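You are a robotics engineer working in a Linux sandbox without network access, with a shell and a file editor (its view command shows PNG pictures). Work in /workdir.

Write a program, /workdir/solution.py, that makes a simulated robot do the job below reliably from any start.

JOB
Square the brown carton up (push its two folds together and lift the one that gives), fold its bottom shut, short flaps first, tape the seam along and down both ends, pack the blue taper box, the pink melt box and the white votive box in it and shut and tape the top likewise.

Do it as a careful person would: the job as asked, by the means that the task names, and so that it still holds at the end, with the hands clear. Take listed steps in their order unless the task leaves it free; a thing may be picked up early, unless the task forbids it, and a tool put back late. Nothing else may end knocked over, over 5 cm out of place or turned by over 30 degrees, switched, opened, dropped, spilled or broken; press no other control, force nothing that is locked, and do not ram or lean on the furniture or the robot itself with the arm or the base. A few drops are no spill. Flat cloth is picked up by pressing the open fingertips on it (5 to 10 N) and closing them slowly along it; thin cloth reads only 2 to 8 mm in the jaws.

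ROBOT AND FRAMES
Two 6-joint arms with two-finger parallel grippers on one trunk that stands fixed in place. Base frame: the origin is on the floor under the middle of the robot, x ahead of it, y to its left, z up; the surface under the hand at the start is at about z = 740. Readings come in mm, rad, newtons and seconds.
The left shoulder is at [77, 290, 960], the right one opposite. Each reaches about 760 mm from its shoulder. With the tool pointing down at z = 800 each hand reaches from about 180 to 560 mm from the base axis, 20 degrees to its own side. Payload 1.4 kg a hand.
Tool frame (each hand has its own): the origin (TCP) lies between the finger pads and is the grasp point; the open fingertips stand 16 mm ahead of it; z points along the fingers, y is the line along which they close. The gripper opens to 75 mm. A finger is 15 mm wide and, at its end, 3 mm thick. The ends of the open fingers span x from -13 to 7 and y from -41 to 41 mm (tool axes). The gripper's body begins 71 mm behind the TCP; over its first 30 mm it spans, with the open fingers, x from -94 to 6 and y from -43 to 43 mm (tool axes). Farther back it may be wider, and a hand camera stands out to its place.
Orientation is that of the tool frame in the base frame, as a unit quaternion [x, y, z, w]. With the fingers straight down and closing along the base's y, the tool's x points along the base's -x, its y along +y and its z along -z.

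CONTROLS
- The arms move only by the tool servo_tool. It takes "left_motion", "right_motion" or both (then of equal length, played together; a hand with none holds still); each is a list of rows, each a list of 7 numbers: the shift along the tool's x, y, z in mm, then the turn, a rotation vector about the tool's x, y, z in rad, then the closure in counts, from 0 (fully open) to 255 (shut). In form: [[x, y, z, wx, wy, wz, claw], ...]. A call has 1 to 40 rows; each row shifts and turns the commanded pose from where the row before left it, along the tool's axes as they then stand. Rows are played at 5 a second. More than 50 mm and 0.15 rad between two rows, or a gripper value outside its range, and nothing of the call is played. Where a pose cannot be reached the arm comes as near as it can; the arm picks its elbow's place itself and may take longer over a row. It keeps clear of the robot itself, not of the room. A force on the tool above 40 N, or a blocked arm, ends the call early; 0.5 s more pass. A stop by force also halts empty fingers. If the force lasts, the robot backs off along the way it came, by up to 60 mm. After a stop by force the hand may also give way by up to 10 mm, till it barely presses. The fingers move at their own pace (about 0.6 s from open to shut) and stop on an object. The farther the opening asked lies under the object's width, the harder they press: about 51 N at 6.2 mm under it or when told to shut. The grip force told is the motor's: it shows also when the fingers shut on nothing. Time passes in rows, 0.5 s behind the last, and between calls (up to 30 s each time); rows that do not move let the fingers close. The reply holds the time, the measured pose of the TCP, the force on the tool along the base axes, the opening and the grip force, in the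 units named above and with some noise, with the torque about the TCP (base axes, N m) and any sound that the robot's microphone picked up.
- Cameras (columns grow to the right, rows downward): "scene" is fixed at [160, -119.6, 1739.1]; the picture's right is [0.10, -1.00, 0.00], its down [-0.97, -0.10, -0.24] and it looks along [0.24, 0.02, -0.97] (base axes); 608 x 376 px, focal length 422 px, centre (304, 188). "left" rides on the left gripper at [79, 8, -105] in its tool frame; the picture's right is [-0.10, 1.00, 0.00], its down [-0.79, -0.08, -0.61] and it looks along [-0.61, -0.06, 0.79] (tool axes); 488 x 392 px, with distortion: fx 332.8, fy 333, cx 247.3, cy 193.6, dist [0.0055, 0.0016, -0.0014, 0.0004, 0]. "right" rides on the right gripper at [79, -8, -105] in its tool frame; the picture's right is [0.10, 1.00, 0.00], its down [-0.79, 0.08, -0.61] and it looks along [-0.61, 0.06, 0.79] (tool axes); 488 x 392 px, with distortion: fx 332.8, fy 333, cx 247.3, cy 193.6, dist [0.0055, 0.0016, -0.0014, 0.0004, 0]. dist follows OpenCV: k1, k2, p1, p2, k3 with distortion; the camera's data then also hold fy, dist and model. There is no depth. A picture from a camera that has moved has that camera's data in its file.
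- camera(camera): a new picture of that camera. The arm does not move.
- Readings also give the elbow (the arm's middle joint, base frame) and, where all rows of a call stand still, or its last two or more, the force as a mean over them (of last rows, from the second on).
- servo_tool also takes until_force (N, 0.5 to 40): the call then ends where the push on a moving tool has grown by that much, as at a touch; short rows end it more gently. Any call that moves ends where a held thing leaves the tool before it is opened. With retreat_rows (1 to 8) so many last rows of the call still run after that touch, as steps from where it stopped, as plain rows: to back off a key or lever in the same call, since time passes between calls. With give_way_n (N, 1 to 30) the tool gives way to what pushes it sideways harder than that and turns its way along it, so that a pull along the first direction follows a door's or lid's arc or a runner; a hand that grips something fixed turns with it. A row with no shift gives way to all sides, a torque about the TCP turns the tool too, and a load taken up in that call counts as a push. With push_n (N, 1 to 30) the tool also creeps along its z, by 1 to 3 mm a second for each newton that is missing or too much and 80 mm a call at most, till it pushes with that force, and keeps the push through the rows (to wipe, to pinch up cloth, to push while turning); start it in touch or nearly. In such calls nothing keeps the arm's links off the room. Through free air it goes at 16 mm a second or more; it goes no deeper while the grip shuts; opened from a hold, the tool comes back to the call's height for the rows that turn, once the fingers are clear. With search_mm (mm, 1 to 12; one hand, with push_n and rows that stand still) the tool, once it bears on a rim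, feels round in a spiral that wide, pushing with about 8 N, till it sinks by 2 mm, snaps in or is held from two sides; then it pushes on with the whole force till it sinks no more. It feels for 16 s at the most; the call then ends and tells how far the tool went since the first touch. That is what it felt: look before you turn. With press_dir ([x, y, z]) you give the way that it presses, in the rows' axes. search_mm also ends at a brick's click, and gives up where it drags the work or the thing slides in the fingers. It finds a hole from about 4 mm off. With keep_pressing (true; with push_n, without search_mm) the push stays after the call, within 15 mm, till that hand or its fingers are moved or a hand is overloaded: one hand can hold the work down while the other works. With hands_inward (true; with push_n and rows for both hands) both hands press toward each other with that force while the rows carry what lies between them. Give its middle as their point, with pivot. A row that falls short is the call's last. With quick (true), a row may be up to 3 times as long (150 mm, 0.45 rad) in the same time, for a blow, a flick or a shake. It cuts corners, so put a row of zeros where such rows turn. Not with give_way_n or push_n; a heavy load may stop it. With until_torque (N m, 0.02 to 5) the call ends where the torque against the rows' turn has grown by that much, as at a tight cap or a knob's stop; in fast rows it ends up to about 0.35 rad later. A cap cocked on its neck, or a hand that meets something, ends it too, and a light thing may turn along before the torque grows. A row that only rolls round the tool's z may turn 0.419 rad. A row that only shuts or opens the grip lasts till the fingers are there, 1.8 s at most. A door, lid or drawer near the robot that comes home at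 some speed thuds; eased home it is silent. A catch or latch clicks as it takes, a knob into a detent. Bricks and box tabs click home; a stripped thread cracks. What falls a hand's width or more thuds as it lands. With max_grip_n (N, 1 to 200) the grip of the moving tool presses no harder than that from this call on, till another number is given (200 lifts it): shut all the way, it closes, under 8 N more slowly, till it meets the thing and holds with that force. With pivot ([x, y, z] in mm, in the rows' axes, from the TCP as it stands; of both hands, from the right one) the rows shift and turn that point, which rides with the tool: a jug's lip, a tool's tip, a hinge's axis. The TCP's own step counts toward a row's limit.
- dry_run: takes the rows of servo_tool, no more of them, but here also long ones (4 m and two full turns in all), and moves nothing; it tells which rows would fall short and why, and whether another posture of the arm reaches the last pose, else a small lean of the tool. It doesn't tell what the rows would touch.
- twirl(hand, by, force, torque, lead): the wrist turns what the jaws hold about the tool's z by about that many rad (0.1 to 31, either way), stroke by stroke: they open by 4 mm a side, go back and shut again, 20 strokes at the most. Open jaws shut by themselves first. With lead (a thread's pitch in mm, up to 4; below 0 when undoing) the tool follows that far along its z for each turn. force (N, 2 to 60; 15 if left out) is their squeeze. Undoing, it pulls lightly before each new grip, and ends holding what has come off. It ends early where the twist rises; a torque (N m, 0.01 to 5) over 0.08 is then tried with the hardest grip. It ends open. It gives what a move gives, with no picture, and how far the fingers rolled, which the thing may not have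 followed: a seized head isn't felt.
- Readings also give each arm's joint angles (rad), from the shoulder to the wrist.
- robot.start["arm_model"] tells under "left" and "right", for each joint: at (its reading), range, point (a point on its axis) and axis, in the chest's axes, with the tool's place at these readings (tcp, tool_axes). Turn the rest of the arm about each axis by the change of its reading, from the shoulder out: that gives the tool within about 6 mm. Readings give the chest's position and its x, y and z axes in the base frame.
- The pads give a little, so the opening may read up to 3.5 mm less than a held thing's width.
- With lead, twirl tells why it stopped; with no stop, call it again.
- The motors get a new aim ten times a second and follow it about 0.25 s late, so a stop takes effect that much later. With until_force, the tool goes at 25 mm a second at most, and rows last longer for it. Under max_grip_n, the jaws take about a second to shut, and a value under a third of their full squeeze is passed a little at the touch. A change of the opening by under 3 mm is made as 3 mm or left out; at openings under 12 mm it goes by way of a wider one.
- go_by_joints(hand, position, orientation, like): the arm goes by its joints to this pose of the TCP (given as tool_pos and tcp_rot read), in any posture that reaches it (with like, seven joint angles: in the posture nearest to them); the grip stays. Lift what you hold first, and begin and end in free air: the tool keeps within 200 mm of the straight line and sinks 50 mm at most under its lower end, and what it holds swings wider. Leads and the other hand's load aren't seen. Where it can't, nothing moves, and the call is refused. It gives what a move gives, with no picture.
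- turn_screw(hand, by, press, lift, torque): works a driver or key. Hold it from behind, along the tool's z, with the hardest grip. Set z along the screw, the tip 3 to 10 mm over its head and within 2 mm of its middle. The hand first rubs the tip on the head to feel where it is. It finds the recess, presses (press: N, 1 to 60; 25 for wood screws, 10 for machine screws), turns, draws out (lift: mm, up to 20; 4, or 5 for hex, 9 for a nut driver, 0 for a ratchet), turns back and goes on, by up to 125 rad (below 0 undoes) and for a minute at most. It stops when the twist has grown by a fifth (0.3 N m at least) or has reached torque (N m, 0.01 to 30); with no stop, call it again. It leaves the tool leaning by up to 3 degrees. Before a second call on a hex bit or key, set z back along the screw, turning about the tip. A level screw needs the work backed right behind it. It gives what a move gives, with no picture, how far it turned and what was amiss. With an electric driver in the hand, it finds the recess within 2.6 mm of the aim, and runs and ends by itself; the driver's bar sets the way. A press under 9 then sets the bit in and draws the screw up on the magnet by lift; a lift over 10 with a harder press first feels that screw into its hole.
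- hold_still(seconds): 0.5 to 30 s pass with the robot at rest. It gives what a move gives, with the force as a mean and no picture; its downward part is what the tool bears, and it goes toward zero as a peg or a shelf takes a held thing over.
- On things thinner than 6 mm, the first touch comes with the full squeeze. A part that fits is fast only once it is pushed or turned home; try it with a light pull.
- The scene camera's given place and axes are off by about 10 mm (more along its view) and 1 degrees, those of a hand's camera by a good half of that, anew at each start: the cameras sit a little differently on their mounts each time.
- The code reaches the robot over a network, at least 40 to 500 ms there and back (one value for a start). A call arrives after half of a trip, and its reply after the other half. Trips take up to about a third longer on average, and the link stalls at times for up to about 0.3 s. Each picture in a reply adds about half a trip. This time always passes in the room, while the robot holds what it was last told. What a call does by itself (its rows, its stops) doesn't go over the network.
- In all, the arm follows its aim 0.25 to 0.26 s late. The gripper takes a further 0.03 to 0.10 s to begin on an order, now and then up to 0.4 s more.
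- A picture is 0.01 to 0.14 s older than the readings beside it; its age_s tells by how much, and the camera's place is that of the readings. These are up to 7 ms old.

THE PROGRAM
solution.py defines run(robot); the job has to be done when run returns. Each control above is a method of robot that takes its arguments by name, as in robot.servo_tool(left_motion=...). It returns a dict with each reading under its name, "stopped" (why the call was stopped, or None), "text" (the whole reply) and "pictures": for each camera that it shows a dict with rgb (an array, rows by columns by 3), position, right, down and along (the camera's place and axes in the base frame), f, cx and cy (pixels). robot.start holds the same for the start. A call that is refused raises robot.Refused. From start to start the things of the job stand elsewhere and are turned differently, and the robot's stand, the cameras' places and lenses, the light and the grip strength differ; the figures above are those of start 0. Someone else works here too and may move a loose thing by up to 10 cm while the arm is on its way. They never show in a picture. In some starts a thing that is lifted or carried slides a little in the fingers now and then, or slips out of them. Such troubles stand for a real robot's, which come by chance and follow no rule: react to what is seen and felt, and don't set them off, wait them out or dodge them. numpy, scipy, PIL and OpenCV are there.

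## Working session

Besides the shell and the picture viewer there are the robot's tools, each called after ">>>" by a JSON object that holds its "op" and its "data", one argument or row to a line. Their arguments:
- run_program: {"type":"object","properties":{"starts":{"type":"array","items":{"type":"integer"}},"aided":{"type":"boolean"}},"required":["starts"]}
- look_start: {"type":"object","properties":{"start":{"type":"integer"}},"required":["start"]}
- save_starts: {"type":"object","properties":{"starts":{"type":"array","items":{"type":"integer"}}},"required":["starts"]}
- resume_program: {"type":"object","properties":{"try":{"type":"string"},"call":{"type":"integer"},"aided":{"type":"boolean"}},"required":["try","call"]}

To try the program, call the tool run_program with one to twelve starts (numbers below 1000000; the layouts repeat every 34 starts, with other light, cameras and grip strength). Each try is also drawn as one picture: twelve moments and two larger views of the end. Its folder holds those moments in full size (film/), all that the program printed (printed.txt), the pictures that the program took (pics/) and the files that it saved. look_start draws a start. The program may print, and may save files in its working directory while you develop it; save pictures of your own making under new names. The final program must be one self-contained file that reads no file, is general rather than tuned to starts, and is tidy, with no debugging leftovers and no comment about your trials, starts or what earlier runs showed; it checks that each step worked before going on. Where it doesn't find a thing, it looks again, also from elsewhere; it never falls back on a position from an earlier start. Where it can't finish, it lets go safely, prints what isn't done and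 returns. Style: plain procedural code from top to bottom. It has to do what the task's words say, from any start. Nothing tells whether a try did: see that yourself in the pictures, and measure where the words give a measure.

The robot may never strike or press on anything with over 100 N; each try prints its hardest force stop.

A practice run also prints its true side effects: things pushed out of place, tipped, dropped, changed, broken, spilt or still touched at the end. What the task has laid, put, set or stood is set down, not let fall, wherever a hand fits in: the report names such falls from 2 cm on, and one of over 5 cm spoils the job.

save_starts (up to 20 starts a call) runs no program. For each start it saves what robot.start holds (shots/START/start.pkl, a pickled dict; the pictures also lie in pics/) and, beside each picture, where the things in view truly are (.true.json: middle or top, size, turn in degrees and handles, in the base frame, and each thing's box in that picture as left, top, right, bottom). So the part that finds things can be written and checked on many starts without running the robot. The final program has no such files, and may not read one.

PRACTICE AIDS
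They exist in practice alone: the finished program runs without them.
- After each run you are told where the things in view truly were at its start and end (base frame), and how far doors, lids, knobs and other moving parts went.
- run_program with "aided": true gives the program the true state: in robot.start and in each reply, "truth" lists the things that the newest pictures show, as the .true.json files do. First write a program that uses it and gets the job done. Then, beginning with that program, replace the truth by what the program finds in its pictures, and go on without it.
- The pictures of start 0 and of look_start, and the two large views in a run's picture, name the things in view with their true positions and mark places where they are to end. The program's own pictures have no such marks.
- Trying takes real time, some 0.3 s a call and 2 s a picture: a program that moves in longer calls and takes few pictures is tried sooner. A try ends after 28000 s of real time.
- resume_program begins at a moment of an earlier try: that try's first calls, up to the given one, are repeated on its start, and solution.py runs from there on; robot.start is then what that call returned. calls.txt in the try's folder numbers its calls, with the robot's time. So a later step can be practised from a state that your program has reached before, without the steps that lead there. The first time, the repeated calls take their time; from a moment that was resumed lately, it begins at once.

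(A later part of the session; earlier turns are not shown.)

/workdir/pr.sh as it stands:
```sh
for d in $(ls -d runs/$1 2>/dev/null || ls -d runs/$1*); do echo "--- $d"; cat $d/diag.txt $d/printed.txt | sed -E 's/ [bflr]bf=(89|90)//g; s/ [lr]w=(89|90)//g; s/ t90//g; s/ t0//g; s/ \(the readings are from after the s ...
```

>>> {"op": "run_program", "data": {
  "starts": [6,14,17,21,24,28,32,86,88,2,16,30],
  "aided": true
}}

```text
start 6: the program ran to its end; ended at 1940 s after 771 calls; force stops 0; side effects: none; picture: runs/095_start6/film.png
truly, at the start (base frame, mm): brown carton middle [478.0, -155.0, 742.0], turned -90.0 degrees; blue taper box middle [448.0, 100.0, 753.0], turned 2.0 degrees; brown carton inside top [433.0, -155.0, 818.0], turned -90.0 degrees; pink melt box middle [423.0, 15.0, 757.0], turned -4.0 degrees; white votive box middle [631.0, 120.0, 760.0], turned 120.0 degrees; brown carton back bottom flap middle [389.0, -305.0, 751.0], turned to 0.0 degrees (shut 90.0, open 0.0); brown carton front bottom flap middle [389.0, -155.0, 742.0], turned to 0.0 degrees (shut 90.0, open 0.0); brown carton left bottom flap middle [393.0, -125.0, 748.0], turned to 0.0 degrees (shut 90.0, open 0.0); brown carton back wall middle [478.0, -305.0, 751.0], turned to 178.0 degrees (shut 90.0, open 0.0); brown carton left wall middle [478.0, -125.0, 748.0], turned to 2.0 degrees (shut 90.0, open 0.0); purple wax rosette middle [448.0, 236.0, 766.0], turned 132.0 degrees; teal wax rosette middle [508.0, 236.0, 766.0], turned -154.0 degrees; pink wax bloom middle [448.0, 294.0, 766.0], turned 95.0 degrees; brown carton back top flap middle [567.0, -305.0, 751.0], turned to 0.0 degrees (shut 90.0, open 0.0); brown carton front top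 flap middle [567.0, -155.0, 742.0], turned to 0.0 degrees (shut 90.0, open 0.0); brown carton left top flap middle [563.0, -125.0, 748.0], turned to 0.0 degrees (shut 90.0, open 0.0)
truly, at the end (base frame, mm): brown carton middle [399.0, -175.0, 792.0], turned 144.0 degrees
truly, parts that move: brown carton back bottom flap turns from 90 (shut) to 0 (open) degrees: 0 at the start, -14.2 to 90.4 on the way, 90 at the end; brown carton front bottom flap turns from 90 (shut) to 0 (open) degrees: 0 at the start, -0.1 to 90.3 on the way, 90 at the end; brown carton left bottom flap turns from 90 (shut) to 0 (open) degrees: 0 at the start, 0 to 161.6 on the way, 89.7 at the end; brown carton back wall turns from 90 (shut) to 0 (open) degrees: 178 at the start, 45 to 178 on the way, 92.4 at the end; brown carton left wall turns from 90 (shut) to 0 (open) degrees: 2 at the start, 2 to 135 on the way, 87.6 at the end; brown carton back top flap turns from 90 (shut) to 0 (open) degrees: 0 at the start, -3 to 90.3 on the way, 90.3 at the end; brown carton front top flap turns from 90 (shut) to 0 (open) degrees: 0 at the start, -8.8 to 90.3 on the way, 90.2 at the end; brown carton left top flap turns from 90 (shut) to 0 (open) degrees: 0 at the start, -1.4 to 149.8 on the way, 90 at the end
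got to 29 troubles in [5, 5, 5, 5, 5, 5, 5]

start 14: the program ran to its end; ended at 920 s after 388 calls; force stops 0; side effects: none; picture: runs/095_start14/film.png
truly, at the start (base frame, mm): blue taper box middle [469.0, 122.0, 753.0], turned 18.0 degrees; brown carton inside top [481.0, -162.0, 818.0], turned -102.0 degrees; pink melt box middle [393.0, 29.0, 757.0], turned 176.0 degrees; white votive box middle [672.0, 132.0, 760.0], turned 61.0 degrees; brown carton back bottom flap middle [407.0, -299.0, 751.0], turned to 0.0 degrees (shut 90.0, open 0.0); brown carton front bottom flap middle [438.0, -153.0, 742.0], turned to 0.0 degrees (shut 90.0, open 0.0); brown carton left bottom flap middle [448.0, -124.0, 748.0], turned to 0.0 degrees (shut 90.0, open 0.0); brown carton back wall middle [494.0, -317.0, 751.0], turned to 178.0 degrees (shut 90.0, open 0.0); pink wax bloom middle [448.0, 294.0, 766.0], turned 95.0 degrees; brown carton left wall middle [531.0, -141.0, 748.0], turned to 2.0 degrees (shut 90.0, open 0.0); purple wax rosette middle [448.0, 236.0, 766.0], turned 132.0 degrees; concrete candle trough middle [528.0, 490.0, 763.0], turned -90.0 degrees; brown carton back top flap middle [581.0, -336.0, 751.0], turned to 0.0 degrees (shut 90.0, open 0.0); plant board middle [508.0, 265.0, 750.0], turned -90.0 degrees; yellow wax bloom middle [448.0, 686.0, 766.0], turned -53.0 degrees; teal wax rosette middle [508.0, 236.0, 766.0], turned -154.0 degrees
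truly, at the end (base frame, mm): brown carton middle [626.0, 60.0, 866.0], turned 126.0 degrees; blue taper box middle [359.0, 402.0, 753.0], turned 91.0 degrees; brown carton inside top [563.0, 15.0, 911.0], turned 126.0 degrees; pink melt box middle [358.0, 565.0, 757.0], turned -89.0 degrees; white votive box middle [361.0, 232.0, 760.0], turned -90.0 degrees
truly, parts that move: brown carton back bottom flap turns from 90 (shut) to 0 (open) degrees: 0 at the start, -16.7 to 66.6 on the way, 30.5 at the end; brown carton front bottom flap turns from 90 (shut) to 0 (open) degrees: 0 at the start, -0.2 to 70.5 on the way, 35.8 at the end; brown carton left bottom flap turns from 90 (shut) to 0 (open) degrees: 0 at the start, 0 to 160.6 on the way, 93.2 at the end; brown carton back wall turns from 90 (shut) to 0 (open) degrees: 178 at the start, 45 to 178 on the way, 92.1 at the end; brown carton left wall turns from 90 (shut) to 0 (open) degrees: 2 at the start, 2 to 135.1 on the way, 87.9 at the end; brown carton back top flap turns from 90 (shut) to 0 (open) degrees: 0 at the start, -3.4 to 7.4 on the way, -0.3 at the end; brown carton left top flap turns from 90 (shut) to 0 (open) degrees: 0 at the start, 0 to 0 on the way, 0 at the end; brown carton front top flap turns from 90 (shut) to 0 (open) degrees: 0 at the start, -3.9 to 11.6 on the way, 1.3 at the end
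GAVE UP at 13 tape the bottom the long flaps did not close [3, 4, 13, 13, 13, 13]

start 17: the program ran to its end; ended at 1508 s after 640 calls; force stops 0; side effects: none; picture: runs/095_start17/film.png
truly, at the start (base frame, mm): brown carton middle [428.0, -105.0, 742.0], turned -90.0 degrees; blue taper box middle [500.0, 104.0, 753.0], turned -110.0 degrees; brown carton inside top [383.0, -105.0, 818.0], turned -90.0 degrees; pink melt box middle [359.0, 116.0, 757.0], turned -158.0 degrees; white votive box middle [614.0, 112.0, 760.0], turned 106.0 degrees; brown carton front bottom flap middle [339.0, -105.0, 742.0], turned to 0.0 degrees (shut 90.0, open 0.0); brown carton left bottom flap middle [343.0, -75.0, 748.0], turned to 0.0 degrees (shut 90.0, open 0.0); brown carton back bottom flap middle [339.0, -255.0, 751.0], turned to 0.0 degrees (shut 90.0, open 0.0); brown carton left wall middle [428.0, -75.0, 748.0], turned to 2.0 degrees (shut 90.0, open 0.0); brown carton back wall middle [428.0, -255.0, 751.0], turned to 178.0 degrees (shut 90.0, open 0.0); pink wax bloom middle [398.0, 344.0, 766.0], turned 95.0 degrees; brown carton front top flap middle [517.0, -105.0, 742.0], turned to 0.0 degrees (shut 90.0, open 0.0); brown carton left top flap middle [513.0, -75.0, 748.0], turned to 0.0 degrees (shut 90.0, open 0.0); brown carton back top flap middle [517.0, -255.0, 751.0], turned to 0.0 degrees (shut 90.0, open 0.0); purple wax rosette middle [398.0, 286.0, 766.0], turned 132.0 degrees; concrete candle trough middle [478.0, 540.0, 763.0], turned -90.0 degrees
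truly, at the end (base frame, mm): brown carton middle [389.0, -174.0, 792.0], turned 142.0 degrees
truly, parts that move: brown carton front bottom flap turns from 90 (shut) to 0 (open) degrees: 0 at the start, -0.2 to 90.2 on the way, 90 at the end; brown carton left bottom flap turns from 90 (shut) to 0 (open) degrees: 0 at the start, 0 to 156.1 on the way, 89.7 at the end; brown carton back bottom flap turns from 90 (shut) to 0 (open) degrees: 0 at the start, -16.4 to 90.3 on the way, 90 at the end; brown carton left wall turns from 90 (shut) to 0 (open) degrees: 2 at the start, 2 to 135.1 on the way, 88.1 at the end; brown carton back wall turns from 90 (shut) to 0 (open) degrees: 178 at the start, 45 to 178 on the way, 91.9 at the end; brown carton front top flap turns from 90 (shut) to 0 (open) degrees: 0 at the start, -10.7 to 90.3 on the way, 90.2 at the end; brown carton left top flap turns from 90 (shut) to 0 (open) degrees: 0 at the start, -1.4 to 149.8 on the way, 90 at the end; brown carton back top flap turns from 90 (shut) to 0 (open) degrees: 0 at the start, -2.7 to 90.3 on the way, 90.3 at the end
GAVE UP at 27 put the tape gun back a pose is out of reach [5, 27, 27, 27]

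start 21: the program ran to its end; ended at 1145 s after 486 calls; force stops 0; side effects: none; picture: runs/095_start21/film.png
truly, at the start (base frame, mm): brown carton middle [458.0, -144.0, 742.0], turned -119.0 degrees; blue taper box middle [479.0, 169.0, 753.0], turned -7.0 degrees; brown carton inside top [419.0, -123.0, 818.0], turned -119.0 degrees; pink melt box middle [335.0, 70.0, 757.0], turned -18.0 degrees; white votive box middle [563.0, 58.0, 760.0], turned 142.0 degrees; brown carton back bottom flap middle [308.0, -232.0, 751.0], turned to 0.0 degrees (shut 90.0, open 0.0); brown carton front bottom flap middle [380.0, -101.0, 742.0], turned to 0.0 degrees (shut 90.0, open 0.0); brown carton back wall middle [385.0, -275.0, 751.0], turned to 178.0 degrees (shut 90.0, open 0.0); brown carton left bottom flap middle [398.0, -77.0, 748.0], turned to 0.0 degrees (shut 90.0, open 0.0); purple wax rosette middle [398.0, 286.0, 766.0], turned 132.0 degrees; brown carton left wall middle [472.0, -118.0, 748.0], turned to 2.0 degrees (shut 90.0, open 0.0); teal wax rosette middle [458.0, 286.0, 766.0], turned -154.0 degrees; brown carton back top flap middle [463.0, -318.0, 751.0], turned to 0.0 degrees (shut 90.0, open 0.0); pink wax bloom middle [398.0, 344.0, 766.0], turned 95.0 degrees; brown carton front top flap middle [536.0, -187.0, 742.0], turned to 0.0 degrees (shut 90.0, open 0.0); brown carton left top flap middle [547.0, -159.0, 748.0], turned to 0.0 degrees (shut 90.0, open 0.0)
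truly, at the end (base frame, mm): brown carton middle [611.0, 67.0, 866.0], turned 130.0 degrees; brown carton inside top [552.0, 17.0, 911.0], turned 130.0 degrees; white votive box middle [315.0, 232.0, 760.0], turned 90.0 degrees
truly, parts that move: brown carton back bottom flap turns from 90 (shut) to 0 (open) degrees: 0 at the start, -19.9 to 62.3 on the way, 31.5 at the end; brown carton front bottom flap turns from 90 (shut) to 0 (open) degrees: 0 at the start, -0.5 to 73.3 on the way, 37 at the end; brown carton back wall turns from 90 (shut) to 0 (open) degrees: 178 at the start, 45 to 178 on the way, 92.6 at the end; brown carton left bottom flap turns from 90 (shut) to 0 (open) degrees: 0 at the start, 0 to 163.4 on the way, 92.1 at the end; brown carton left wall turns from 90 (shut) to 0 (open) degrees: 2 at the start, 2 to 135.1 on the way, 87.4 at the end; brown carton back top flap turns from 90 (shut) to 0 (open) degrees: 0 at the start, -3.1 to 8.6 on the way, -1.3 at the end; brown carton front top flap turns from 90 (shut) to 0 (open) degrees: 0 at the start, -5.3 to 7 on the way, 0.7 at the end; brown carton left top flap turns from 90 (shut) to 0 (open) degrees: 0 at the start, 0 to 0 on the way, 0 at the end
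GAVE UP at 13 tape the bottom a pose is out of reach [5, 5, 5, 5, 13, 13, 13, 13]

start 24: the program ran to its end; ended at 1414 s after 525 calls; force stops 0; side effects: none; picture: runs/095_start24/film.png
truly, at the start (base frame, mm): brown carton middle [378.0, -105.0, 742.0], turned -90.0 degrees; blue taper box middle [348.0, 150.0, 753.0], turned 2.0 degrees; brown carton inside top [333.0, -105.0, 818.0], turned -90.0 degrees; pink melt box middle [323.0, 65.0, 757.0], turned -4.0 degrees; white votive box middle [602.0, 99.0, 760.0], turned 79.0 degrees; brown carton back bottom flap middle [289.0, -255.0, 751.0], turned to 0.0 degrees (shut 90.0, open 0.0); brown carton back wall middle [378.0, -255.0, 751.0], turned to 178.0 degrees (shut 90.0, open 0.0); brown carton front bottom flap middle [289.0, -105.0, 742.0], turned to 0.0 degrees (shut 90.0, open 0.0); brown carton back top flap middle [467.0, -255.0, 751.0], turned to 0.0 degrees (shut 90.0, open 0.0); brown carton left bottom flap middle [293.0, -75.0, 748.0], turned to 0.0 degrees (shut 90.0, open 0.0); brown carton left wall middle [378.0, -75.0, 748.0], turned to 2.0 degrees (shut 90.0, open 0.0); purple wax rosette middle [348.0, 286.0, 766.0], turned 132.0 degrees; teal wax rosette middle [408.0, 286.0, 766.0], turned -154.0 degrees; brown carton front top flap middle [467.0, -105.0, 742.0], turned to 0.0 degrees (shut 90.0, open 0.0); brown carton left top flap middle [463.0, -75.0, 748.0], turned to 0.0 degrees (shut 90.0, open 0.0); plant board middle [408.0, 315.0, 750.0], turned -90.0 degrees
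truly, at the end (base frame, mm): brown carton middle [380.0, -159.0, 792.0], turned 122.0 degrees; blue taper box middle [454.0, -108.0, 760.0], turned -56.0 degrees; pink melt box middle [471.0, -159.0, 790.0], turned 36.0 degrees; white votive box middle [442.0, -110.0, 793.0], turned -146.0 degrees
truly, parts that move: brown carton back bottom flap turns from 90 (shut) to 0 (open) degrees: 0 at the start, -18 to 90.4 on the way, 90.1 at the end; brown carton back wall turns from 90 (shut) to 0 (open) degrees: 178 at the start, 45 to 178 on the way, 92.6 at the end; brown carton front bottom flap turns from 90 (shut) to 0 (open) degrees: 0 at the start, -0.2 to 90.3 on the way, 90 at the end; brown carton back top flap turns from 90 (shut) to 0 (open) degrees: 0 at the start, -3.3 to 7.2 on the way, -1.3 at the end; brown carton left bottom flap turns from 90 (shut) to 0 (open) degrees: 0 at the start, 0 to 160.2 on the way, 89.7 at the end; brown carton left wall turns from 90 (shut) to 0 (open) degrees: 2 at the start, 2 to 135.1 on the way, 87.4 at the end; brown carton front top flap turns from 90 (shut) to 0 (open) degrees: 0 at the start, -3.6 to 17.4 on the way, 3.9 at the end; brown carton left top flap turns from 90 (shut) to 0 (open) degrees: 0 at the start, 0 to 0 on the way, 0 at the end
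GAVE UP at 19 fold the near short top flap the flap at the near end did not give [13, 13, 19, 19, 19]

start 28: the program ran to its end; ended at 1124 s after 390 calls; force stops 0; side effects: none; picture: runs/095_start28/film.png
truly, at the start (base frame, mm): brown carton middle [408.0, -63.0, 742.0], turned -90.0 degrees; blue taper box middle [382.0, 196.0, 753.0], turned -5.0 degrees; brown carton inside top [363.0, -63.0, 818.0], turned -90.0 degrees; pink melt box middle [396.0, 113.0, 757.0], turned -6.0 degrees; white votive box middle [555.0, 207.0, 760.0], turned 157.0 degrees; brown carton front bottom flap middle [319.0, -64.0, 742.0], turned to 0.0 degrees (shut 90.0, open 0.0); brown carton left bottom flap middle [322.0, -33.0, 748.0], turned to 0.0 degrees (shut 90.0, open 0.0); brown carton left wall middle [407.0, -33.0, 748.0], turned to 2.0 degrees (shut 90.0, open 0.0); brown carton back bottom flap middle [319.0, -213.0, 751.0], turned to 0.0 degrees (shut 90.0, open 0.0); purple wax rosette middle [398.0, 336.0, 766.0], turned 132.0 degrees; brown carton back wall middle [408.0, -213.0, 751.0], turned to 178.0 degrees (shut 90.0, open 0.0); teal wax rosette middle [458.0, 336.0, 766.0], turned -154.0 degrees; pink wax bloom middle [398.0, 394.0, 766.0], turned 95.0 degrees; brown carton left top flap middle [492.0, -33.0, 748.0], turned to 0.0 degrees (shut 90.0, open 0.0); brown carton front top flap middle [496.0, -63.0, 742.0], turned to 0.0 degrees (shut 90.0, open 0.0); plant board middle [458.0, 365.0, 750.0], turned -90.0 degrees
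truly, at the end (base frame, mm): brown carton middle [484.0, -14.0, 742.0], turned -96.0 degrees; brown carton inside top [439.0, -10.0, 819.0], turned -96.0 degrees; white votive box middle [314.0, 278.0, 760.0], turned 91.0 degrees
truly, parts that move: brown carton front bottom flap turns from 90 (shut) to 0 (open) degrees: 0 at the start, -0.1 to 0.1 on the way, -0.1 at the end; brown carton left bottom flap turns from 90 (shut) to 0 (open) degrees: 0 at the start, -0.1 to 0.4 on the way, 0.3 at the end; brown carton left wall turns from 90 (shut) to 0 (open) degrees: 2 at the start, 2 to 2 on the way, 2 at the end; brown carton back bottom flap turns from 90 (shut) to 0 (open) degrees: 0 at the start, 0 to 0.1 on the way, 0.1 at the end; brown carton back wall turns from 90 (shut) to 0 (open) degrees: 178 at the start, 178 to 178 on the way, 178 at the end; brown carton left top flap turns from 90 (shut) to 0 (open) degrees: 0 at the start, 0 to 0.1 on the way, 0.1 at the end; brown carton front top flap turns from 90 (shut) to 0 (open) degrees: 0 at the start, 0 to 0.1 on the way, 0.1 at the end; brown carton back top flap turns from 90 (shut) to 0 (open) degrees: 0 at the start, 0 to 0.1 on the way, 0.1 at the end
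GAVE UP at 5 square the carton up the carton did not stay open [5, 5, 5, 5, 5, 5, 5, 5, 5, 5]

start 32: the program ran to its end; ended at 1654 s after 721 calls; force stops 0; side effects: none; picture: runs/095_start32/film.png
truly, at the start (base frame, mm): blue taper box middle [458.0, 126.0, 753.0], turned -12.0 degrees; brown carton inside top [512.0, -174.0, 818.0], turned -104.0 degrees; pink melt box middle [662.0, 111.0, 757.0], turned -25.0 degrees; white votive box middle [484.0, 9.0, 760.0], turned -19.0 degrees; pink wax bloom middle [448.0, 294.0, 766.0], turned 95.0 degrees; brown carton front bottom flap middle [469.0, -163.0, 742.0], turned to 0.0 degrees (shut 90.0, open 0.0); brown carton left bottom flap middle [480.0, -134.0, 748.0], turned to 0.0 degrees (shut 90.0, open 0.0); brown carton back bottom flap middle [432.0, -308.0, 751.0], turned to 0.0 degrees (shut 90.0, open 0.0); purple wax rosette middle [448.0, 236.0, 766.0], turned 132.0 degrees; concrete candle trough middle [528.0, 490.0, 763.0], turned -90.0 degrees; plant board middle [508.0, 265.0, 750.0], turned -90.0 degrees; teal wax rosette middle [508.0, 236.0, 766.0], turned -154.0 degrees; yellow wax bloom middle [448.0, 686.0, 766.0], turned -53.0 degrees; brown carton left wall middle [563.0, -155.0, 748.0], turned to 2.0 degrees (shut 90.0, open 0.0); brown carton back wall middle [518.0, -330.0, 751.0], turned to 178.0 degrees (shut 90.0, open 0.0); tall wax cactus middle [568.0, 265.0, 782.0], turned -117.0 degrees
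truly, at the end (base frame, mm): brown carton middle [418.0, -222.0, 792.0], turned 152.0 degrees; white votive box middle [406.0, -117.0, 793.0], turned 50.0 degrees
truly, parts that move: brown carton front bottom flap turns from 90 (shut) to 0 (open) degrees: 0 at the start, -0.3 to 90.4 on the way, 90 at the end; brown carton left bottom flap turns from 90 (shut) to 0 (open) degrees: 0 at the start, -0.2 to 161.2 on the way, 89.7 at the end; brown carton back bottom flap turns from 90 (shut) to 0 (open) degrees: 0 at the start, -17 to 90.4 on the way, 90 at the end; brown carton left wall turns from 90 (shut) to 0 (open) degrees: 2 at the start, 2 to 135.1 on the way, 88.1 at the end; brown carton back wall turns from 90 (shut) to 0 (open) degrees: 178 at the start, 45 to 178 on the way, 91.9 at the end; brown carton left top flap turns from 90 (shut) to 0 (open) degrees: 0 at the start, -1.4 to 149.7 on the way, 90 at the end; brown carton front top flap turns from 90 (shut) to 0 (open) degrees: 0 at the start, -9.3 to 90.3 on the way, 90.3 at the end; brown carton back top flap turns from 90 (shut) to 0 (open) degrees: 0 at the start, -2.7 to 90.3 on the way, 90.2 at the end
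GAVE UP at 26 tape the top the long flaps did not close [26, 26, 26, 26]

start 86: the program ran to its end; ended at 843 s after 363 calls; force stops 1, the hardest at 40 N; side effects: none; picture: runs/095_start86/film.png
truly, at the start (base frame, mm): brown carton middle [428.0, -55.0, 742.0], turned -90.0 degrees; blue taper box middle [398.0, 200.0, 753.0], turned 2.0 degrees; brown carton inside top [383.0, -55.0, 818.0], turned -90.0 degrees; pink melt box middle [396.0, 118.0, 757.0], turned 5.0 degrees; white votive box middle [628.0, 174.0, 760.0], turned -110.0 degrees; brown carton back bottom flap middle [339.0, -205.0, 751.0], turned to 0.0 degrees (shut 90.0, open 0.0); brown carton back wall middle [428.0, -205.0, 751.0], turned to 178.0 degrees (shut 90.0, open 0.0); brown carton front bottom flap middle [339.0, -55.0, 742.0], turned to 0.0 degrees (shut 90.0, open 0.0); purple wax rosette middle [398.0, 336.0, 766.0], turned 132.0 degrees; brown carton left bottom flap middle [343.0, -25.0, 748.0], turned to 0.0 degrees (shut 90.0, open 0.0); brown carton left wall middle [428.0, -25.0, 748.0], turned to 2.0 degrees (shut 90.0, open 0.0); teal wax rosette middle [458.0, 336.0, 766.0], turned -154.0 degrees; brown carton back top flap middle [517.0, -205.0, 751.0], turned to 0.0 degrees (shut 90.0, open 0.0); pink wax bloom middle [398.0, 394.0, 766.0], turned 95.0 degrees; brown carton front top flap middle [517.0, -55.0, 742.0], turned to 0.0 degrees (shut 90.0, open 0.0); plant board middle [458.0, 365.0, 750.0], turned -90.0 degrees
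truly, at the end (base frame, mm): blue taper box middle [312.0, 591.0, 753.0], turned 89.0 degrees; brown carton inside top [524.0, -36.0, 911.0], turned 126.0 degrees; pink melt box middle [311.0, 427.0, 757.0], turned 89.0 degrees; white votive box middle [315.0, 288.0, 760.0], turned 90.0 degrees
truly, parts that move: brown carton back bottom flap turns from 90 (shut) to 0 (open) degrees: 0 at the start, -19.4 to 86.1 on the way, 43.1 at the end; brown carton back wall turns from 90 (shut) to 0 (open) degrees: 178 at the start, 45 to 178 on the way, 91.5 at the end; brown carton front bottom flap turns from 90 (shut) to 0 (open) degrees: 0 at the start, -0.2 to 68.9 on the way, 34.1 at the end; brown carton left bottom flap turns from 90 (shut) to 0 (open) degrees: 0 at the start, -0.1 to 160.8 on the way, 89.8 at the end; brown carton left wall turns from 90 (shut) to 0 (open) degrees: 2 at the start, 2 to 135 on the way, 88.5 at the end; brown carton back top flap turns from 90 (shut) to 0 (open) degrees: 0 at the start, -2.7 to 6.7 on the way, -0.9 at the end; brown carton front top flap turns from 90 (shut) to 0 (open) degrees: 0 at the start, -3.7 to 8.3 on the way, 1.2 at the end; brown carton left top flap turns from 90 (shut) to 0 (open) degrees: 0 at the start, 0 to 0 on the way, 0 at the end
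GAVE UP at 13 tape the bottom the long flaps did not close [13, 13, 13, 13]

start 88: the program ran to its end; ended at 1514 s after 635 calls; force stops 0; side effects: none; picture: runs/095_start88/film.png
truly, at the start (base frame, mm): brown carton middle [491.0, -165.0, 742.0], turned -63.0 degrees; blue taper box middle [461.0, 105.0, 753.0], turned 11.0 degrees; brown carton inside top [451.0, -185.0, 818.0], turned -63.0 degrees; pink melt box middle [436.0, -2.0, 757.0], turned 177.0 degrees; white votive box middle [672.0, -43.0, 760.0], turned -72.0 degrees; brown carton left bottom flap middle [402.0, -176.0, 748.0], turned to 0.0 degrees (shut 90.0, open 0.0); brown carton front bottom flap middle [412.0, -205.0, 742.0], turned to 0.0 degrees (shut 90.0, open 0.0); brown carton back bottom flap middle [479.0, -339.0, 751.0], turned to 0.0 degrees (shut 90.0, open 0.0); brown carton left wall middle [478.0, -138.0, 748.0], turned to 2.0 degrees (shut 90.0, open 0.0); brown carton back wall middle [558.0, -299.0, 751.0], turned to 178.0 degrees (shut 90.0, open 0.0); brown carton left top flap middle [553.0, -100.0, 748.0], turned to 0.0 degrees (shut 90.0, open 0.0); brown carton front top flap middle [570.0, -125.0, 742.0], turned to 0.0 degrees (shut 90.0, open 0.0); pink wax bloom middle [498.0, 294.0, 766.0], turned 95.0 degrees; brown carton back top flap middle [638.0, -259.0, 751.0], turned to 0.0 degrees (shut 90.0, open 0.0); purple wax rosette middle [498.0, 236.0, 766.0], turned 132.0 degrees; concrete candle trough middle [578.0, 490.0, 763.0], turned -90.0 degrees
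truly, at the end (base frame, mm): brown carton middle [407.0, -137.0, 792.0], turned 126.0 degrees; blue taper box middle [478.0, -74.0, 760.0], turned -54.0 degrees; pink melt box middle [477.0, -86.0, 790.0], turned -167.0 degrees; white votive box middle [445.0, -43.0, 793.0], turned 12.0 degrees
truly, parts that move: brown carton left bottom flap turns from 90 (shut) to 0 (open) degrees: 0 at the start, -0.7 to 162.8 on the way, 89.7 at the end; brown carton front bottom flap turns from 90 (shut) to 0 (open) degrees: 0 at the start, -0.2 to 90.4 on the way, 90 at the end; brown carton back bottom flap turns from 90 (shut) to 0 (open) degrees: 0 at the start, -16.1 to 90.4 on the way, 90 at the end; brown carton left wall turns from 90 (shut) to 0 (open) degrees: 2 at the start, 2 to 135 on the way, 87.5 at the end; brown carton back wall turns from 90 (shut) to 0 (open) degrees: 178 at the start, 45 to 178 on the way, 92.5 at the end; brown carton left top flap turns from 90 (shut) to 0 (open) degrees: 0 at the start, -1.4 to 114.7 on the way, 68.7 at the end; brown carton front top flap turns from 90 (shut) to 0 (open) degrees: 0 at the start, -5.4 to 6.9 on the way, -0.9 at the end; brown carton back top flap turns from 90 (shut) to 0 (open) degrees: 0 at the start, -3.1 to 6.1 on the way, -1.1 at the end
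GAVE UP at 23 crease that flap the flap at the far end did not give [3, 23, 23, 23, 23, 23]

start 2: the program ran to its end; ended at 936 s after 373 calls; force stops 0; side effects: none; picture: runs/095_start2/film.png
truly, at the start (base frame, mm): blue taper box middle [456.0, 144.0, 753.0], turned 178.0 degrees; brown carton inside top [507.0, -171.0, 818.0], turned -100.0 degrees; pink melt box middle [389.0, 23.0, 757.0], turned -169.0 degrees; white votive box middle [641.0, 47.0, 760.0], turned -28.0 degrees; brown carton front bottom flap middle [463.0, -164.0, 742.0], turned to 0.0 degrees (shut 90.0, open 0.0); brown carton left bottom flap middle [472.0, -135.0, 748.0], turned to 0.0 degrees (shut 90.0, open 0.0); brown carton back bottom flap middle [438.0, -311.0, 751.0], turned to 0.0 degrees (shut 90.0, open 0.0); concrete candle trough middle [528.0, 490.0, 763.0], turned -90.0 degrees; pink wax bloom middle [448.0, 294.0, 766.0], turned 95.0 degrees; brown carton left wall middle [556.0, -149.0, 748.0], turned to 2.0 degrees (shut 90.0, open 0.0); yellow wax bloom middle [448.0, 686.0, 766.0], turned -53.0 degrees; brown carton back wall middle [526.0, -326.0, 751.0], turned to 178.0 degrees (shut 90.0, open 0.0); purple wax rosette middle [448.0, 236.0, 766.0], turned 132.0 degrees; wooden tube wick middle [508.0, 686.0, 771.0], turned -90.0 degrees; plant board middle [508.0, 265.0, 750.0], turned -90.0 degrees; teal wax rosette middle [508.0, 236.0, 766.0], turned -154.0 degrees
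truly, at the end (base frame, mm): brown carton middle [635.0, 80.0, 866.0], turned 124.0 degrees; blue taper box middle [362.0, 542.0, 753.0], turned -89.0 degrees; brown carton inside top [571.0, 36.0, 911.0], turned 124.0 degrees; pink melt box middle [363.0, 377.0, 757.0], turned -89.0 degrees; white votive box middle [361.0, 233.0, 760.0], turned -90.0 degrees
truly, parts that move: brown carton front bottom flap turns from 90 (shut) to 0 (open) degrees: 0 at the start, -0.2 to 69.3 on the way, 34.6 at the end; brown carton left bottom flap turns from 90 (shut) to 0 (open) degrees: 0 at the start, -0.3 to 158.2 on the way, 87.8 at the end; brown carton back bottom flap turns from 90 (shut) to 0 (open) degrees: 0 at the start, -17.8 to 63.5 on the way, 31.8 at the end; brown carton left wall turns from 90 (shut) to 0 (open) degrees: 2 at the start, 2 to 135.1 on the way, 88.2 at the end; brown carton back wall turns from 90 (shut) to 0 (open) degrees: 178 at the start, 45 to 178 on the way, 91.8 at the end; brown carton left top flap turns from 90 (shut) to 0 (open) degrees: 0 at the start, 0 to 0 on the way, 0 at the end; brown carton front top flap turns from 90 (shut) to 0 (open) degrees: 0 at the start, -3.7 to 4.8 on the way, 0.3 at the end; brown carton back top flap turns from 90 (shut) to 0 (open) degrees: 0 at the start, -4.3 to 8.4 on the way, 0.2 at the end
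GAVE UP at 13 tape the bottom the long flaps did not close [13, 13, 13, 13]

start 16: the program ran to its end; ended at 984 s after 429 calls; force stops 0; side effects: none; picture: runs/095_start16/film.png
truly, at the start (base frame, mm): brown carton middle [498.0, -128.0, 742.0], turned -99.0 degrees; blue taper box middle [429.0, 183.0, 753.0], turned 2.0 degrees; brown carton inside top [454.0, -121.0, 818.0], turned -99.0 degrees; pink melt box middle [395.0, 108.0, 757.0], turned -7.0 degrees; white votive box middle [601.0, 84.0, 760.0], turned 150.0 degrees; brown carton front bottom flap middle [410.0, -114.0, 742.0], turned to 0.0 degrees (shut 90.0, open 0.0); brown carton back bottom flap middle [386.0, -262.0, 751.0], turned to 0.0 degrees (shut 90.0, open 0.0); brown carton left bottom flap middle [419.0, -85.0, 748.0], turned to 0.0 degrees (shut 90.0, open 0.0); brown carton back wall middle [473.0, -276.0, 751.0], turned to 178.0 degrees (shut 90.0, open 0.0); brown carton left wall middle [503.0, -99.0, 748.0], turned to 2.0 degrees (shut 90.0, open 0.0); purple wax rosette middle [448.0, 286.0, 766.0], turned 132.0 degrees; brown carton left top flap middle [587.0, -113.0, 748.0], turned to 0.0 degrees (shut 90.0, open 0.0); brown carton front top flap middle [586.0, -143.0, 742.0], turned to 0.0 degrees (shut 90.0, open 0.0); brown carton back top flap middle [561.0, -291.0, 751.0], turned to 0.0 degrees (shut 90.0, open 0.0); teal wax rosette middle [508.0, 286.0, 766.0], turned -154.0 degrees; pink wax bloom middle [448.0, 344.0, 766.0], turned 95.0 degrees
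truly, at the end (base frame, mm): brown carton middle [503.0, -50.0, 866.0], turned 143.0 degrees; blue taper box middle [362.0, 409.0, 753.0], turned 90.0 degrees; brown carton inside top [456.0, -111.0, 911.0], turned 143.0 degrees; white votive box middle [364.0, 230.0, 762.0], turned 89.0 degrees
truly, parts that move: brown carton front bottom flap turns from 90 (shut) to 0 (open) degrees: 0 at the start, -0.2 to 90.2 on the way, 90.2 at the end; brown carton back bottom flap turns from 90 (shut) to 0 (open) degrees: 0 at the start, -15.9 to 90.4 on the way, 90.3 at the end; brown carton left bottom flap turns from 90 (shut) to 0 (open) degrees: 0 at the start, 0 to 159.4 on the way, 90 at the end; brown carton back wall turns from 90 (shut) to 0 (open) degrees: 178 at the start, 45 to 178 on the way, 92.4 at the end; brown carton left wall turns from 90 (shut) to 0 (open) degrees: 2 at the start, 2 to 135.1 on the way, 87.6 at the end; brown carton left top flap turns from 90 (shut) to 0 (open) degrees: 0 at the start, 0 to 0 on the way, 0 at the end; brown carton front top flap turns from 90 (shut) to 0 (open) degrees: 0 at the start, -3.8 to 7.7 on the way, -1 at the end; brown carton back top flap turns from 90 (shut) to 0 (open) degrees: 0 at the start, -3.1 to 6.4 on the way, 1.5 at the end
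GAVE UP at 13 tape the bottom the long flaps did not close [3, 4, 13, 13, 13, 13]

start 30: the program ran to its end; ended at 972 s after 364 calls; force stops 0; side effects: none; picture: runs/095_start30/film.png
truly, at the start (base frame, mm): blue taper box middle [449.0, 135.0, 753.0], turned -15.0 degrees; brown carton inside top [342.0, -156.0, 818.0], turned -92.0 degrees; pink melt box middle [346.0, 11.0, 757.0], turned -172.0 degrees; white votive box middle [541.0, 23.0, 760.0], turned 160.0 degrees; concrete candle trough middle [478.0, 490.0, 763.0], turned -90.0 degrees; pink wax bloom middle [398.0, 294.0, 766.0], turned 95.0 degrees; brown carton back bottom flap middle [293.0, -304.0, 751.0], turned to 0.0 degrees (shut 90.0, open 0.0); brown carton back wall middle [381.0, -307.0, 751.0], turned to 178.0 degrees (shut 90.0, open 0.0); brown carton front bottom flap middle [298.0, -154.0, 742.0], turned to 0.0 degrees (shut 90.0, open 0.0); yellow wax bloom middle [398.0, 686.0, 766.0], turned -53.0 degrees; brown carton left bottom flap middle [303.0, -124.0, 748.0], turned to 0.0 degrees (shut 90.0, open 0.0); brown carton left wall middle [388.0, -127.0, 748.0], turned to 2.0 degrees (shut 90.0, open 0.0); purple wax rosette middle [398.0, 236.0, 766.0], turned 132.0 degrees; wooden tube wick middle [458.0, 686.0, 771.0], turned -90.0 degrees; plant board middle [458.0, 265.0, 750.0], turned -90.0 degrees; tall wax cactus middle [518.0, 265.0, 782.0], turned -117.0 degrees
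truly, at the end (base frame, mm): brown carton middle [477.0, -68.0, 866.0], turned 147.0 degrees; blue taper box middle [307.0, 411.0, 753.0], turned 90.0 degrees; brown carton inside top [435.0, -132.0, 911.0], turned 147.0 degrees; pink melt box middle [307.0, 565.0, 757.0], turned -90.0 degrees; white votive box middle [308.0, 230.0, 760.0], turned 90.0 degrees; yellow wax bloom middle [398.0, 686.0, 766.0], turned -53.0 degrees
truly, parts that move: brown carton back bottom flap turns from 90 (shut) to 0 (open) degrees: 0 at the start, -17.4 to 90.4 on the way, 53.3 at the end; brown carton back wall turns from 90 (shut) to 0 (open) degrees: 178 at the start, 45 to 178 on the way, 92.6 at the end; brown carton front bottom flap turns from 90 (shut) to 0 (open) degrees: 0 at the start, -0.2 to 89.6 on the way, 52.7 at the end; brown carton left bottom flap turns from 90 (shut) to 0 (open) degrees: 0 at the start, 0 to 163.1 on the way, 92.5 at the end; brown carton left wall turns from 90 (shut) to 0 (open) degrees: 2 at the start, 2 to 135.1 on the way, 87.4 at the end; brown carton left top flap turns from 90 (shut) to 0 (open) degrees: 0 at the start, 0 to 0 on the way, 0 at the end; brown carton front top flap turns from 90 (shut) to 0 (open) degrees: 0 at the start, -3.5 to 10 on the way, 0.2 at the end; brown carton back top flap turns from 90 (shut) to 0 (open) degrees: 0 at the start, -3.3 to 7.7 on the way, 1.7 at the end
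GAVE UP at 13 tape the bottom the long flaps did not close [13, 13, 13, 13]
```

```bash
cd /workdir; for s in 14 21 86 2 16 30; do G='==|!!|standing|stopped|reach' W=175 sh pr.sh 095_start$s | sed -n '/== 7 /,$p' | grep -vE '^ #.*== (7|8|9|10) ' | cut -c1-170; done
```

```text
#169 s standing  (423,-85,125,-9,916) err(-2,-3,0,0) true(0,1,0,-3) fit(73,95)
#185 s standing  (407,-68,119,-3,916) err(-4,-2,1,0) true(0,77,0,-6) fit(67,95)
#202 s standing  (413,-52,122,-3,916) err(-5,1,0,0) true(0,110,0,-6) fit(67,95)
#219 s standing  (428,-70,123,-3,916) err(-6,0,0,0) true(76,93,0,-6) fit(66,95)
   #227 work:1171 stopped in row 3 (right hand): the held thing left the tool
 #237 587s == 11 fold the far long bottom flap [15:52] root(498,-33,866) y121 bbf=-6 lbf=94 lw=87 rbf=92 rw=87
#239 s standing  (431,-70,121,-3,916) err(-5,0,0,0) true(95,93,0,-6) fit(61,98)
#248 s standing  (458,-78,143,-3,916) err(-4,0,-1,0) true(94,93,0,-4) fit(70,99)
 #262 645s == 12 fold the near long bottom flap [15:54] root(472,-59,866) y145 bbf=-6 fbf=36 lbf=93 lw=87 rbf=92 rw=87
#264 s standing  (425,-120,145,-3,916) err(-6,-2,0,-1) true(94,92,36,-6) fit(77,91)
 #277 681s == 13 tape the bottom [15:55] root(494,-34,866) y143 bbf=34 fbf=36 lbf=93 lw=87 rbf=92 rw=87
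#293 s standing  (445,-93,143,-2,916) err(-3,0,0,0) true(94,92,36,34) fit(71,99)
#305 s standing  (474,-53,140,-2,916) err(-1,0,0,0) true(93,102,36,31) fit(50,57)
!! #305 tape the bottom: the long flaps did not close tape:1599
#317 s standing  (473,-50,139,-2,916) err(-2,0,0,0) true(93,93,36,34) fit(70,98)
#329 s standing  (505,-15,137,-3,916) err(-1,1,-1,0) true(93,93,36,28) fit(46,57)
!! #329 tape the bottom: the long flaps did not close tape:1599
#341 s standing  (502,-18,136,-2,916) err(-2,1,-1,0) true(93,93,36,28) fit(70,99)
   #351 hold_shut:1215 stopped in row 2 (left hand): the held thing left the tool
!! #353 tape the bottom: stopped in row 2 (left hand): the held thing left the tool; the comman tape:1597 hold_shut:1215
#365 s standing  (526,1,133,-2,916) err(-2,1,-1,0) true(93,92,36,34) fit(70,100)
#377 s standing  (563,22,126,0,916) err(0,1,-1,-2) true(93,92,36,30) fit(43,64)
!! #377 tape the bottom: the long flaps did not close tape:1599
 #388 919s == 13 GAVE UP [16:01] root(626,60,866) y126
#282 s standing  (423,-90,124,-10,916) err(-1,-3,1,0) true(0,1,0,-4) fit(77,98)
#298 s standing  (386,-25,113,-5,916) err(-3,-3,1,1) true(0,62,0,-7) fit(71,99)
#308 s standing  (416,-84,124,-4,916) err(0,-3,1,-1) true(0,62,0,-4) fit(72,99)
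#325 s standing  (415,-78,123,-3,916) err(-2,-1,0,0) true(0,110,0,-5) fit(72,99)
#342 s standing  (432,-105,123,-3,916) err(-2,-1,1,0) true(77,92,0,-5) fit(72,99)
 #357 871s == 11 fold the far long bottom flap [15:59] root(504,-73,866) y122 bbf=-6 lbf=93 lw=87 rbf=91 rw=87
#359 s standing  (437,-111,122,-3,916) err(-4,-1,1,0) true(94,91,0,-7) fit(67,99)
#368 s standing  (453,-78,142,-3,916) err(-2,0,0,0) true(94,91,0,-4) fit(75,100)
 #382 925s == 12 fold the near long bottom flap [16:01] root(461,-57,866) y145 bbf=-6 fbf=37 lbf=92 lw=87 rbf=91 rw=87
#384 s standing  (414,-118,145,-3,916) err(-2,-4,2,0) true(93,91,37,-7) fit(77,98)
 #397 959s == 13 tape the bottom [16:01] root(491,-21,866) y144 bbf=31 fbf=37 lbf=92 lw=87 rbf=91 rw=87
#413 s standing  (443,-81,144,-3,916) err(-1,0,0,0) true(92,91,37,32) fit(75,98)
!! #424 tape the bottom: the long flaps did not close tape:1597 hold_shut:1216
#436 s standing  (477,-31,142,-2,916) err(-2,1,1,0) true(92,92,37,31) fit(74,100)
   #446 hold_shut:1215 stopped in row 4 (left hand): the held thing left the tool
!! #448 tape the bottom: stopped in row 4 (left hand): the held thing left the tool; the comman tape:1597 hold_shut:1215
#460 s standing  (505,-4,134,-3,916) err(-2,1,2,0) true(92,92,37,28) fit(74,99)
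#472 s standing  (546,15,127,1,916) err(-3,1,1,-3) true(92,92,37,30) fit(52,55)
!! #472 tape the bottom: the long flaps did not close tape:1599
!! #483 tape the bottom: a pose is out of reach shift_gun:1570 travel:466 route:443
 #486 1144s == 13 GAVE UP [16:06] root(611,67,866) y130
GAVE UP at 13 tape the bottom a pose is out of reach [5, 5, 5, 5, 13, 13, 13, 13]
#132 s standing  (427,-91,125,-11,916) err(0,-2,0,0) true(0,1,0,-4) fit(74,95)
#148 s standing  (408,-76,117,-3,916) err(-1,-3,1,0) true(0,78,0,-7) fit(70,97)
#165 s standing  (412,-70,116,-3,916) err(-5,-3,-2,2) true(0,109,0,-7) fit(59,90)
#182 s standing  (421,-92,118,-3,916) err(-4,-1,0,1) true(76,92,0,-7) fit(65,94)
 #197 486s == 11 fold the far long bottom flap [15:50] root(495,-66,866) y117 bbf=-7 lbf=93 lw=87 rbf=91 rw=87
#199 s standing  (425,-98,117,-3,916) err(-5,-1,0,1) true(93,92,0,-7) fit(61,95)
#208 s standing  (455,-77,141,-3,916) err(0,0,1,1) true(93,92,0,-4) fit(69,99)
 #222 543s == 12 fold the near long bottom flap [15:51] root(466,-57,866) y144 bbf=-7 fbf=35 lw=87 rbf=91 rw=87
#224 s standing  (418,-117,144,-3,916) err(0,-2,0,1) true(90,92,36,-7) fit(78,100)
 #237 577s == 13 tape the bottom [15:52] root(474,-47,866) y143 bbf=43 fbf=35 lw=87 rbf=91 rw=87
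#253 s standing  (425,-106,143,-3,916) err(0,-1,1,0) true(90,91,36,43) fit(72,96)
   #262 hold_shut:1215 stopped in row 5 (left hand): the held thing left the tool
!! #264 tape the bottom: stopped in row 5 (left hand): the held thing left the tool; the comman tape:1597 hold_shut:1215
#276 s standing  (448,-76,137,-3,916) err(0,0,1,0) true(90,91,36,37) fit(72,96)
#288 s standing  (451,-78,137,0,916) err(23,8,-3,-3) true(90,91,35,57) fit(38,57)
!! #288 tape the bottom: the long flaps did not close tape:1599
   #290 grip:372 stopped in row 1 (left hand): the force on the tool passed its limit at 40 N
#304 s standing  (451,-78,137,0,916) err(24,14,-3,0) true(90,91,35,43) fit(68,98)
   #313 hold_shut:1215 stopped in row 3 (left hand): the held thing left the tool
!! #315 tape the bottom: stopped in row 3 (left hand): the held thing left the tool; the comman tape:1597 hold_shut:1215
#340 s standing  (493,-46,128,-3,916) err(-1,1,0,1) true(90,91,35,43) fit(70,99)
#352 s standing  (517,-38,126,1,916) err(1,-2,1,-3) true(90,91,34,57) fit(33,62)
!! #352 tape the bottom: the long flaps did not close tape:1599
 #363 843s == 13 GAVE UP [16:00] root(586,9,866) y126
#155 s standing  (420,-89,126,-8,916) err(-1,-4,0,1) true(0,1,0,-4) fit(75,92)
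#171 s standing  (404,-66,120,-3,916) err(-1,-6,1,0) true(0,78,0,-7) fit(67,90)
   #179 work:1171 stopped in row 4 (right hand): the held thing left the tool
#191 s standing  (407,-58,120,-3,916) err(-2,-3,1,0) true(0,108,0,-7) fit(68,92)
#208 s standing  (418,-74,120,-3,916) err(-3,-5,1,0) true(73,92,0,-7) fit(62,93)
 #223 601s == 11 fold the far long bottom flap [15:53] root(483,-44,866) y122 bbf=-6 lbf=92 lw=87 rbf=92 rw=87
#225 s standing  (416,-82,122,-3,916) err(-3,-4,0,1) true(93,92,0,-7) fit(61,93)
#234 s standing  (450,-74,144,-3,916) err(-1,-3,0,1) true(88,92,0,-4) fit(66,99)
 #248 658s == 12 fold the near long bottom flap [15:54] root(463,-57,866) y145 bbf=-6 fbf=35 lw=87 rbf=92 rw=87
#250 s standing  (416,-118,145,-3,916) err(0,-4,0,0) true(89,92,36,-7) fit(74,90)
 #263 695s == 13 tape the bottom [15:55] root(494,-11,866) y151 bbf=31 fbf=35 lbf=88 lw=87 rbf=92 rw=87
#279 s standing  (454,-76,151,-3,916) err(-1,-3,0,0) true(89,92,36,32) fit(60,99)
#291 s standing  (477,-40,144,-3,916) err(2,-3,0,0) true(88,92,36,29) fit(55,60)
!! #291 tape the bottom: the long flaps did not close tape:1599
#303 s standing  (475,-42,143,-2,916) err(1,-2,0,0) true(88,92,35,29) fit(62,98)
#315 s standing  (506,-13,135,-2,916) err(3,-2,0,-1) true(88,92,36,29) fit(48,60)
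!! #315 tape the bottom: the long flaps did not close tape:1599
#327 s standing  (504,-17,134,-2,916) err(2,-1,0,-1) true(88,92,36,29) fit(62,99)
#339 s standing  (536,16,130,-2,916) err(3,-1,0,0) true(88,110,36,32) fit(45,58)
!! #339 tape the bottom: the long flaps did not close tape:1599
#351 s standing  (536,16,130,-2,916) err(1,-1,0,-1) true(88,92,36,32) fit(60,98)
!! #362 tape the bottom: the long flaps did not close tape:1597 hold_shut:1216
 #373 935s == 13 GAVE UP [16:02] root(635,80,866) y124
#163 s standing  (417,-83,126,-8,916) err(-3,-3,0,0) true(0,1,0,-2) fit(80,98)
#179 s standing  (395,-56,120,-3,916) err(-4,-3,1,-1) true(0,78,0,-5) fit(74,96)
#196 s standing  (396,-42,122,-3,916) err(-6,-1,1,-1) true(0,110,0,-5) fit(77,97)
#205 s standing  (416,-84,126,-2,916) err(-4,-3,1,-1) true(0,91,0,-2) fit(77,97)
#222 s standing  (436,-107,127,-3,916) err(-5,-2,0,-1) true(76,92,0,-2) fit(75,97)
 #237 582s == 11 fold the far long bottom flap [15:52] root(501,-66,866) y127 lbf=92 lw=87 rbf=91 rw=87
#239 s standing  (438,-109,127,-3,916) err(-4,-3,0,-1) true(92,91,0,-2) fit(74,98)
#248 s standing  (454,-78,144,-3,916) err(-5,-4,0,0) true(90,91,0,-2) fit(72,99)
 #262 637s == 12 fold the near long bottom flap [15:54] root(468,-61,866) y145 bbf=-4 fbf=36 lw=87 rbf=91 rw=87
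#264 s standing  (421,-122,145,-3,916) err(-3,-3,0,-1) true(89,91,36,-5) fit(75,96)
 #277 673s == 13 tape the bottom [15:55] root(476,-47,866) y145 bbf=46 fbf=38 lw=87 rw=87
   #286 shift_gun:1574 stopped in row 5 (right hand): the held thing left the tool
!! #288 tape the bottom: stopped in row 5 (right hand): the held thing left the tool; the comma tape:1594 ready_gun:1581 shift_gun:1574
#307 s standing  (429,-108,145,-3,916) err(-4,-2,0,-1) true(90,91,38,47) fit(69,97)
#319 s standing  (443,-94,143,-3,918) err(-2,-1,0,-1) true(89,91,41,55) fit(49,68)
!! #319 tape the bottom: the long flaps did not close tape:1599
#331 s standing  (445,-88,141,-3,916) err(-3,-2,0,-1) true(90,91,41,50) fit(66,98)
#343 s standing  (442,-92,142,-3,916) err(-3,-1,0,-1) true(90,91,90,90) fit(37,74)
#389 s standing  tape100 (441,-90,142,-2,916) err(-2,-2,0,-1) true(90,91,90,90) fit(51,97)
!! #389 tape the bottom: the tape did not run in one piece tape:1604
#406 s standing  tape100 (441,-90,142,-2,916) err(-2,-1,0,-1) true(90,91,90,90) fit(51,97)
#418 s standing  tape66 (457,-103,143,-2,916) err(-1,-3,0,-1) true(90,91,90,90) fit(42,75)
!! #418 tape the bottom: the long flaps did not close tape:1599
 #429 984s == 13 GAVE UP [16:04] root(503,-50,866) y143
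#138 s standing  (421,-82,125,-9,916) err(-3,-2,1,1) true(0,1,0,-3) fit(63,94)
#154 s standing  (398,-49,118,-3,916) err(-3,-1,1,-1) true(0,60,0,-6) fit(60,96)
#171 s standing  (394,-39,115,-3,916) err(-4,-1,0,-1) true(0,111,0,-6) fit(60,97)
#181 s standing  (420,-86,125,-2,916) err(-2,-2,1,0) true(0,93,0,-3) fit(63,97)
#198 s standing  (440,-113,126,-3,916) err(-3,0,0,0) true(78,93,0,-3) fit(57,97)
 #213 593s == 11 fold the far long bottom flap [15:52] root(501,-73,866) y126 bbf=-4 lbf=94 lw=87 rbf=93 rw=87
#215 s standing  (437,-115,126,-3,916) err(-2,-1,1,0) true(94,93,0,-4) fit(57,98)
#224 s standing  (453,-79,143,-3,916) err(-4,-2,0,0) true(93,93,0,-3) fit(56,98)
 #238 658s == 12 fold the near long bottom flap [15:54] root(466,-58,866) y146 bbf=-6 fbf=36 lbf=92 lw=87 rbf=92 rw=87
#240 s standing  (420,-120,146,-3,916) err(-3,-2,1,0) true(93,93,36,-6) fit(72,98)
 #253 697s == 13 tape the bottom [15:55] root(473,-43,866) y146 bbf=47 fbf=36 lbf=92 lw=87 rbf=92 rw=87
#269 s standing  (427,-105,146,-2,916) err(-2,-2,1,-1) true(93,93,36,47) fit(60,98)
#281 s standing NOT FOUND at(421,-113,148,-4,90,90,90,90) fit(29,76)
!! #281 tape the bottom: the long flaps did not close tape:1599
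#293 s standing  (425,-113,147,-2,916) err(-3,-1,1,0) true(93,93,52,53) fit(54,96)
#305 s standing NOT FOUND at(423,-115,147,-3,90,90,90,90) fit(26,80)
!! #305 tape the bottom: the long flaps did not close tape:1599
#317 s standing  (427,-118,147,-3,916) err(-3,-2,1,0) true(93,93,52,53) fit(53,98)
#329 s standing NOT FOUND at(426,-118,147,-3,90,90,90,90) fit(25,80)
!! #329 tape the bottom: the long flaps did not close tape:1599
#341 s standing  (429,-124,147,-3,916) err(-3,-1,0,0) true(93,93,53,53) fit(52,97)
#353 s standing NOT FOUND at(427,-125,148,-2,90,90,90,90) fit(23,80)
!! #353 tape the bottom: the long flaps did not close tape:1599
 #364 971s == 13 GAVE UP [16:02] root(477,-68,866) y147
```

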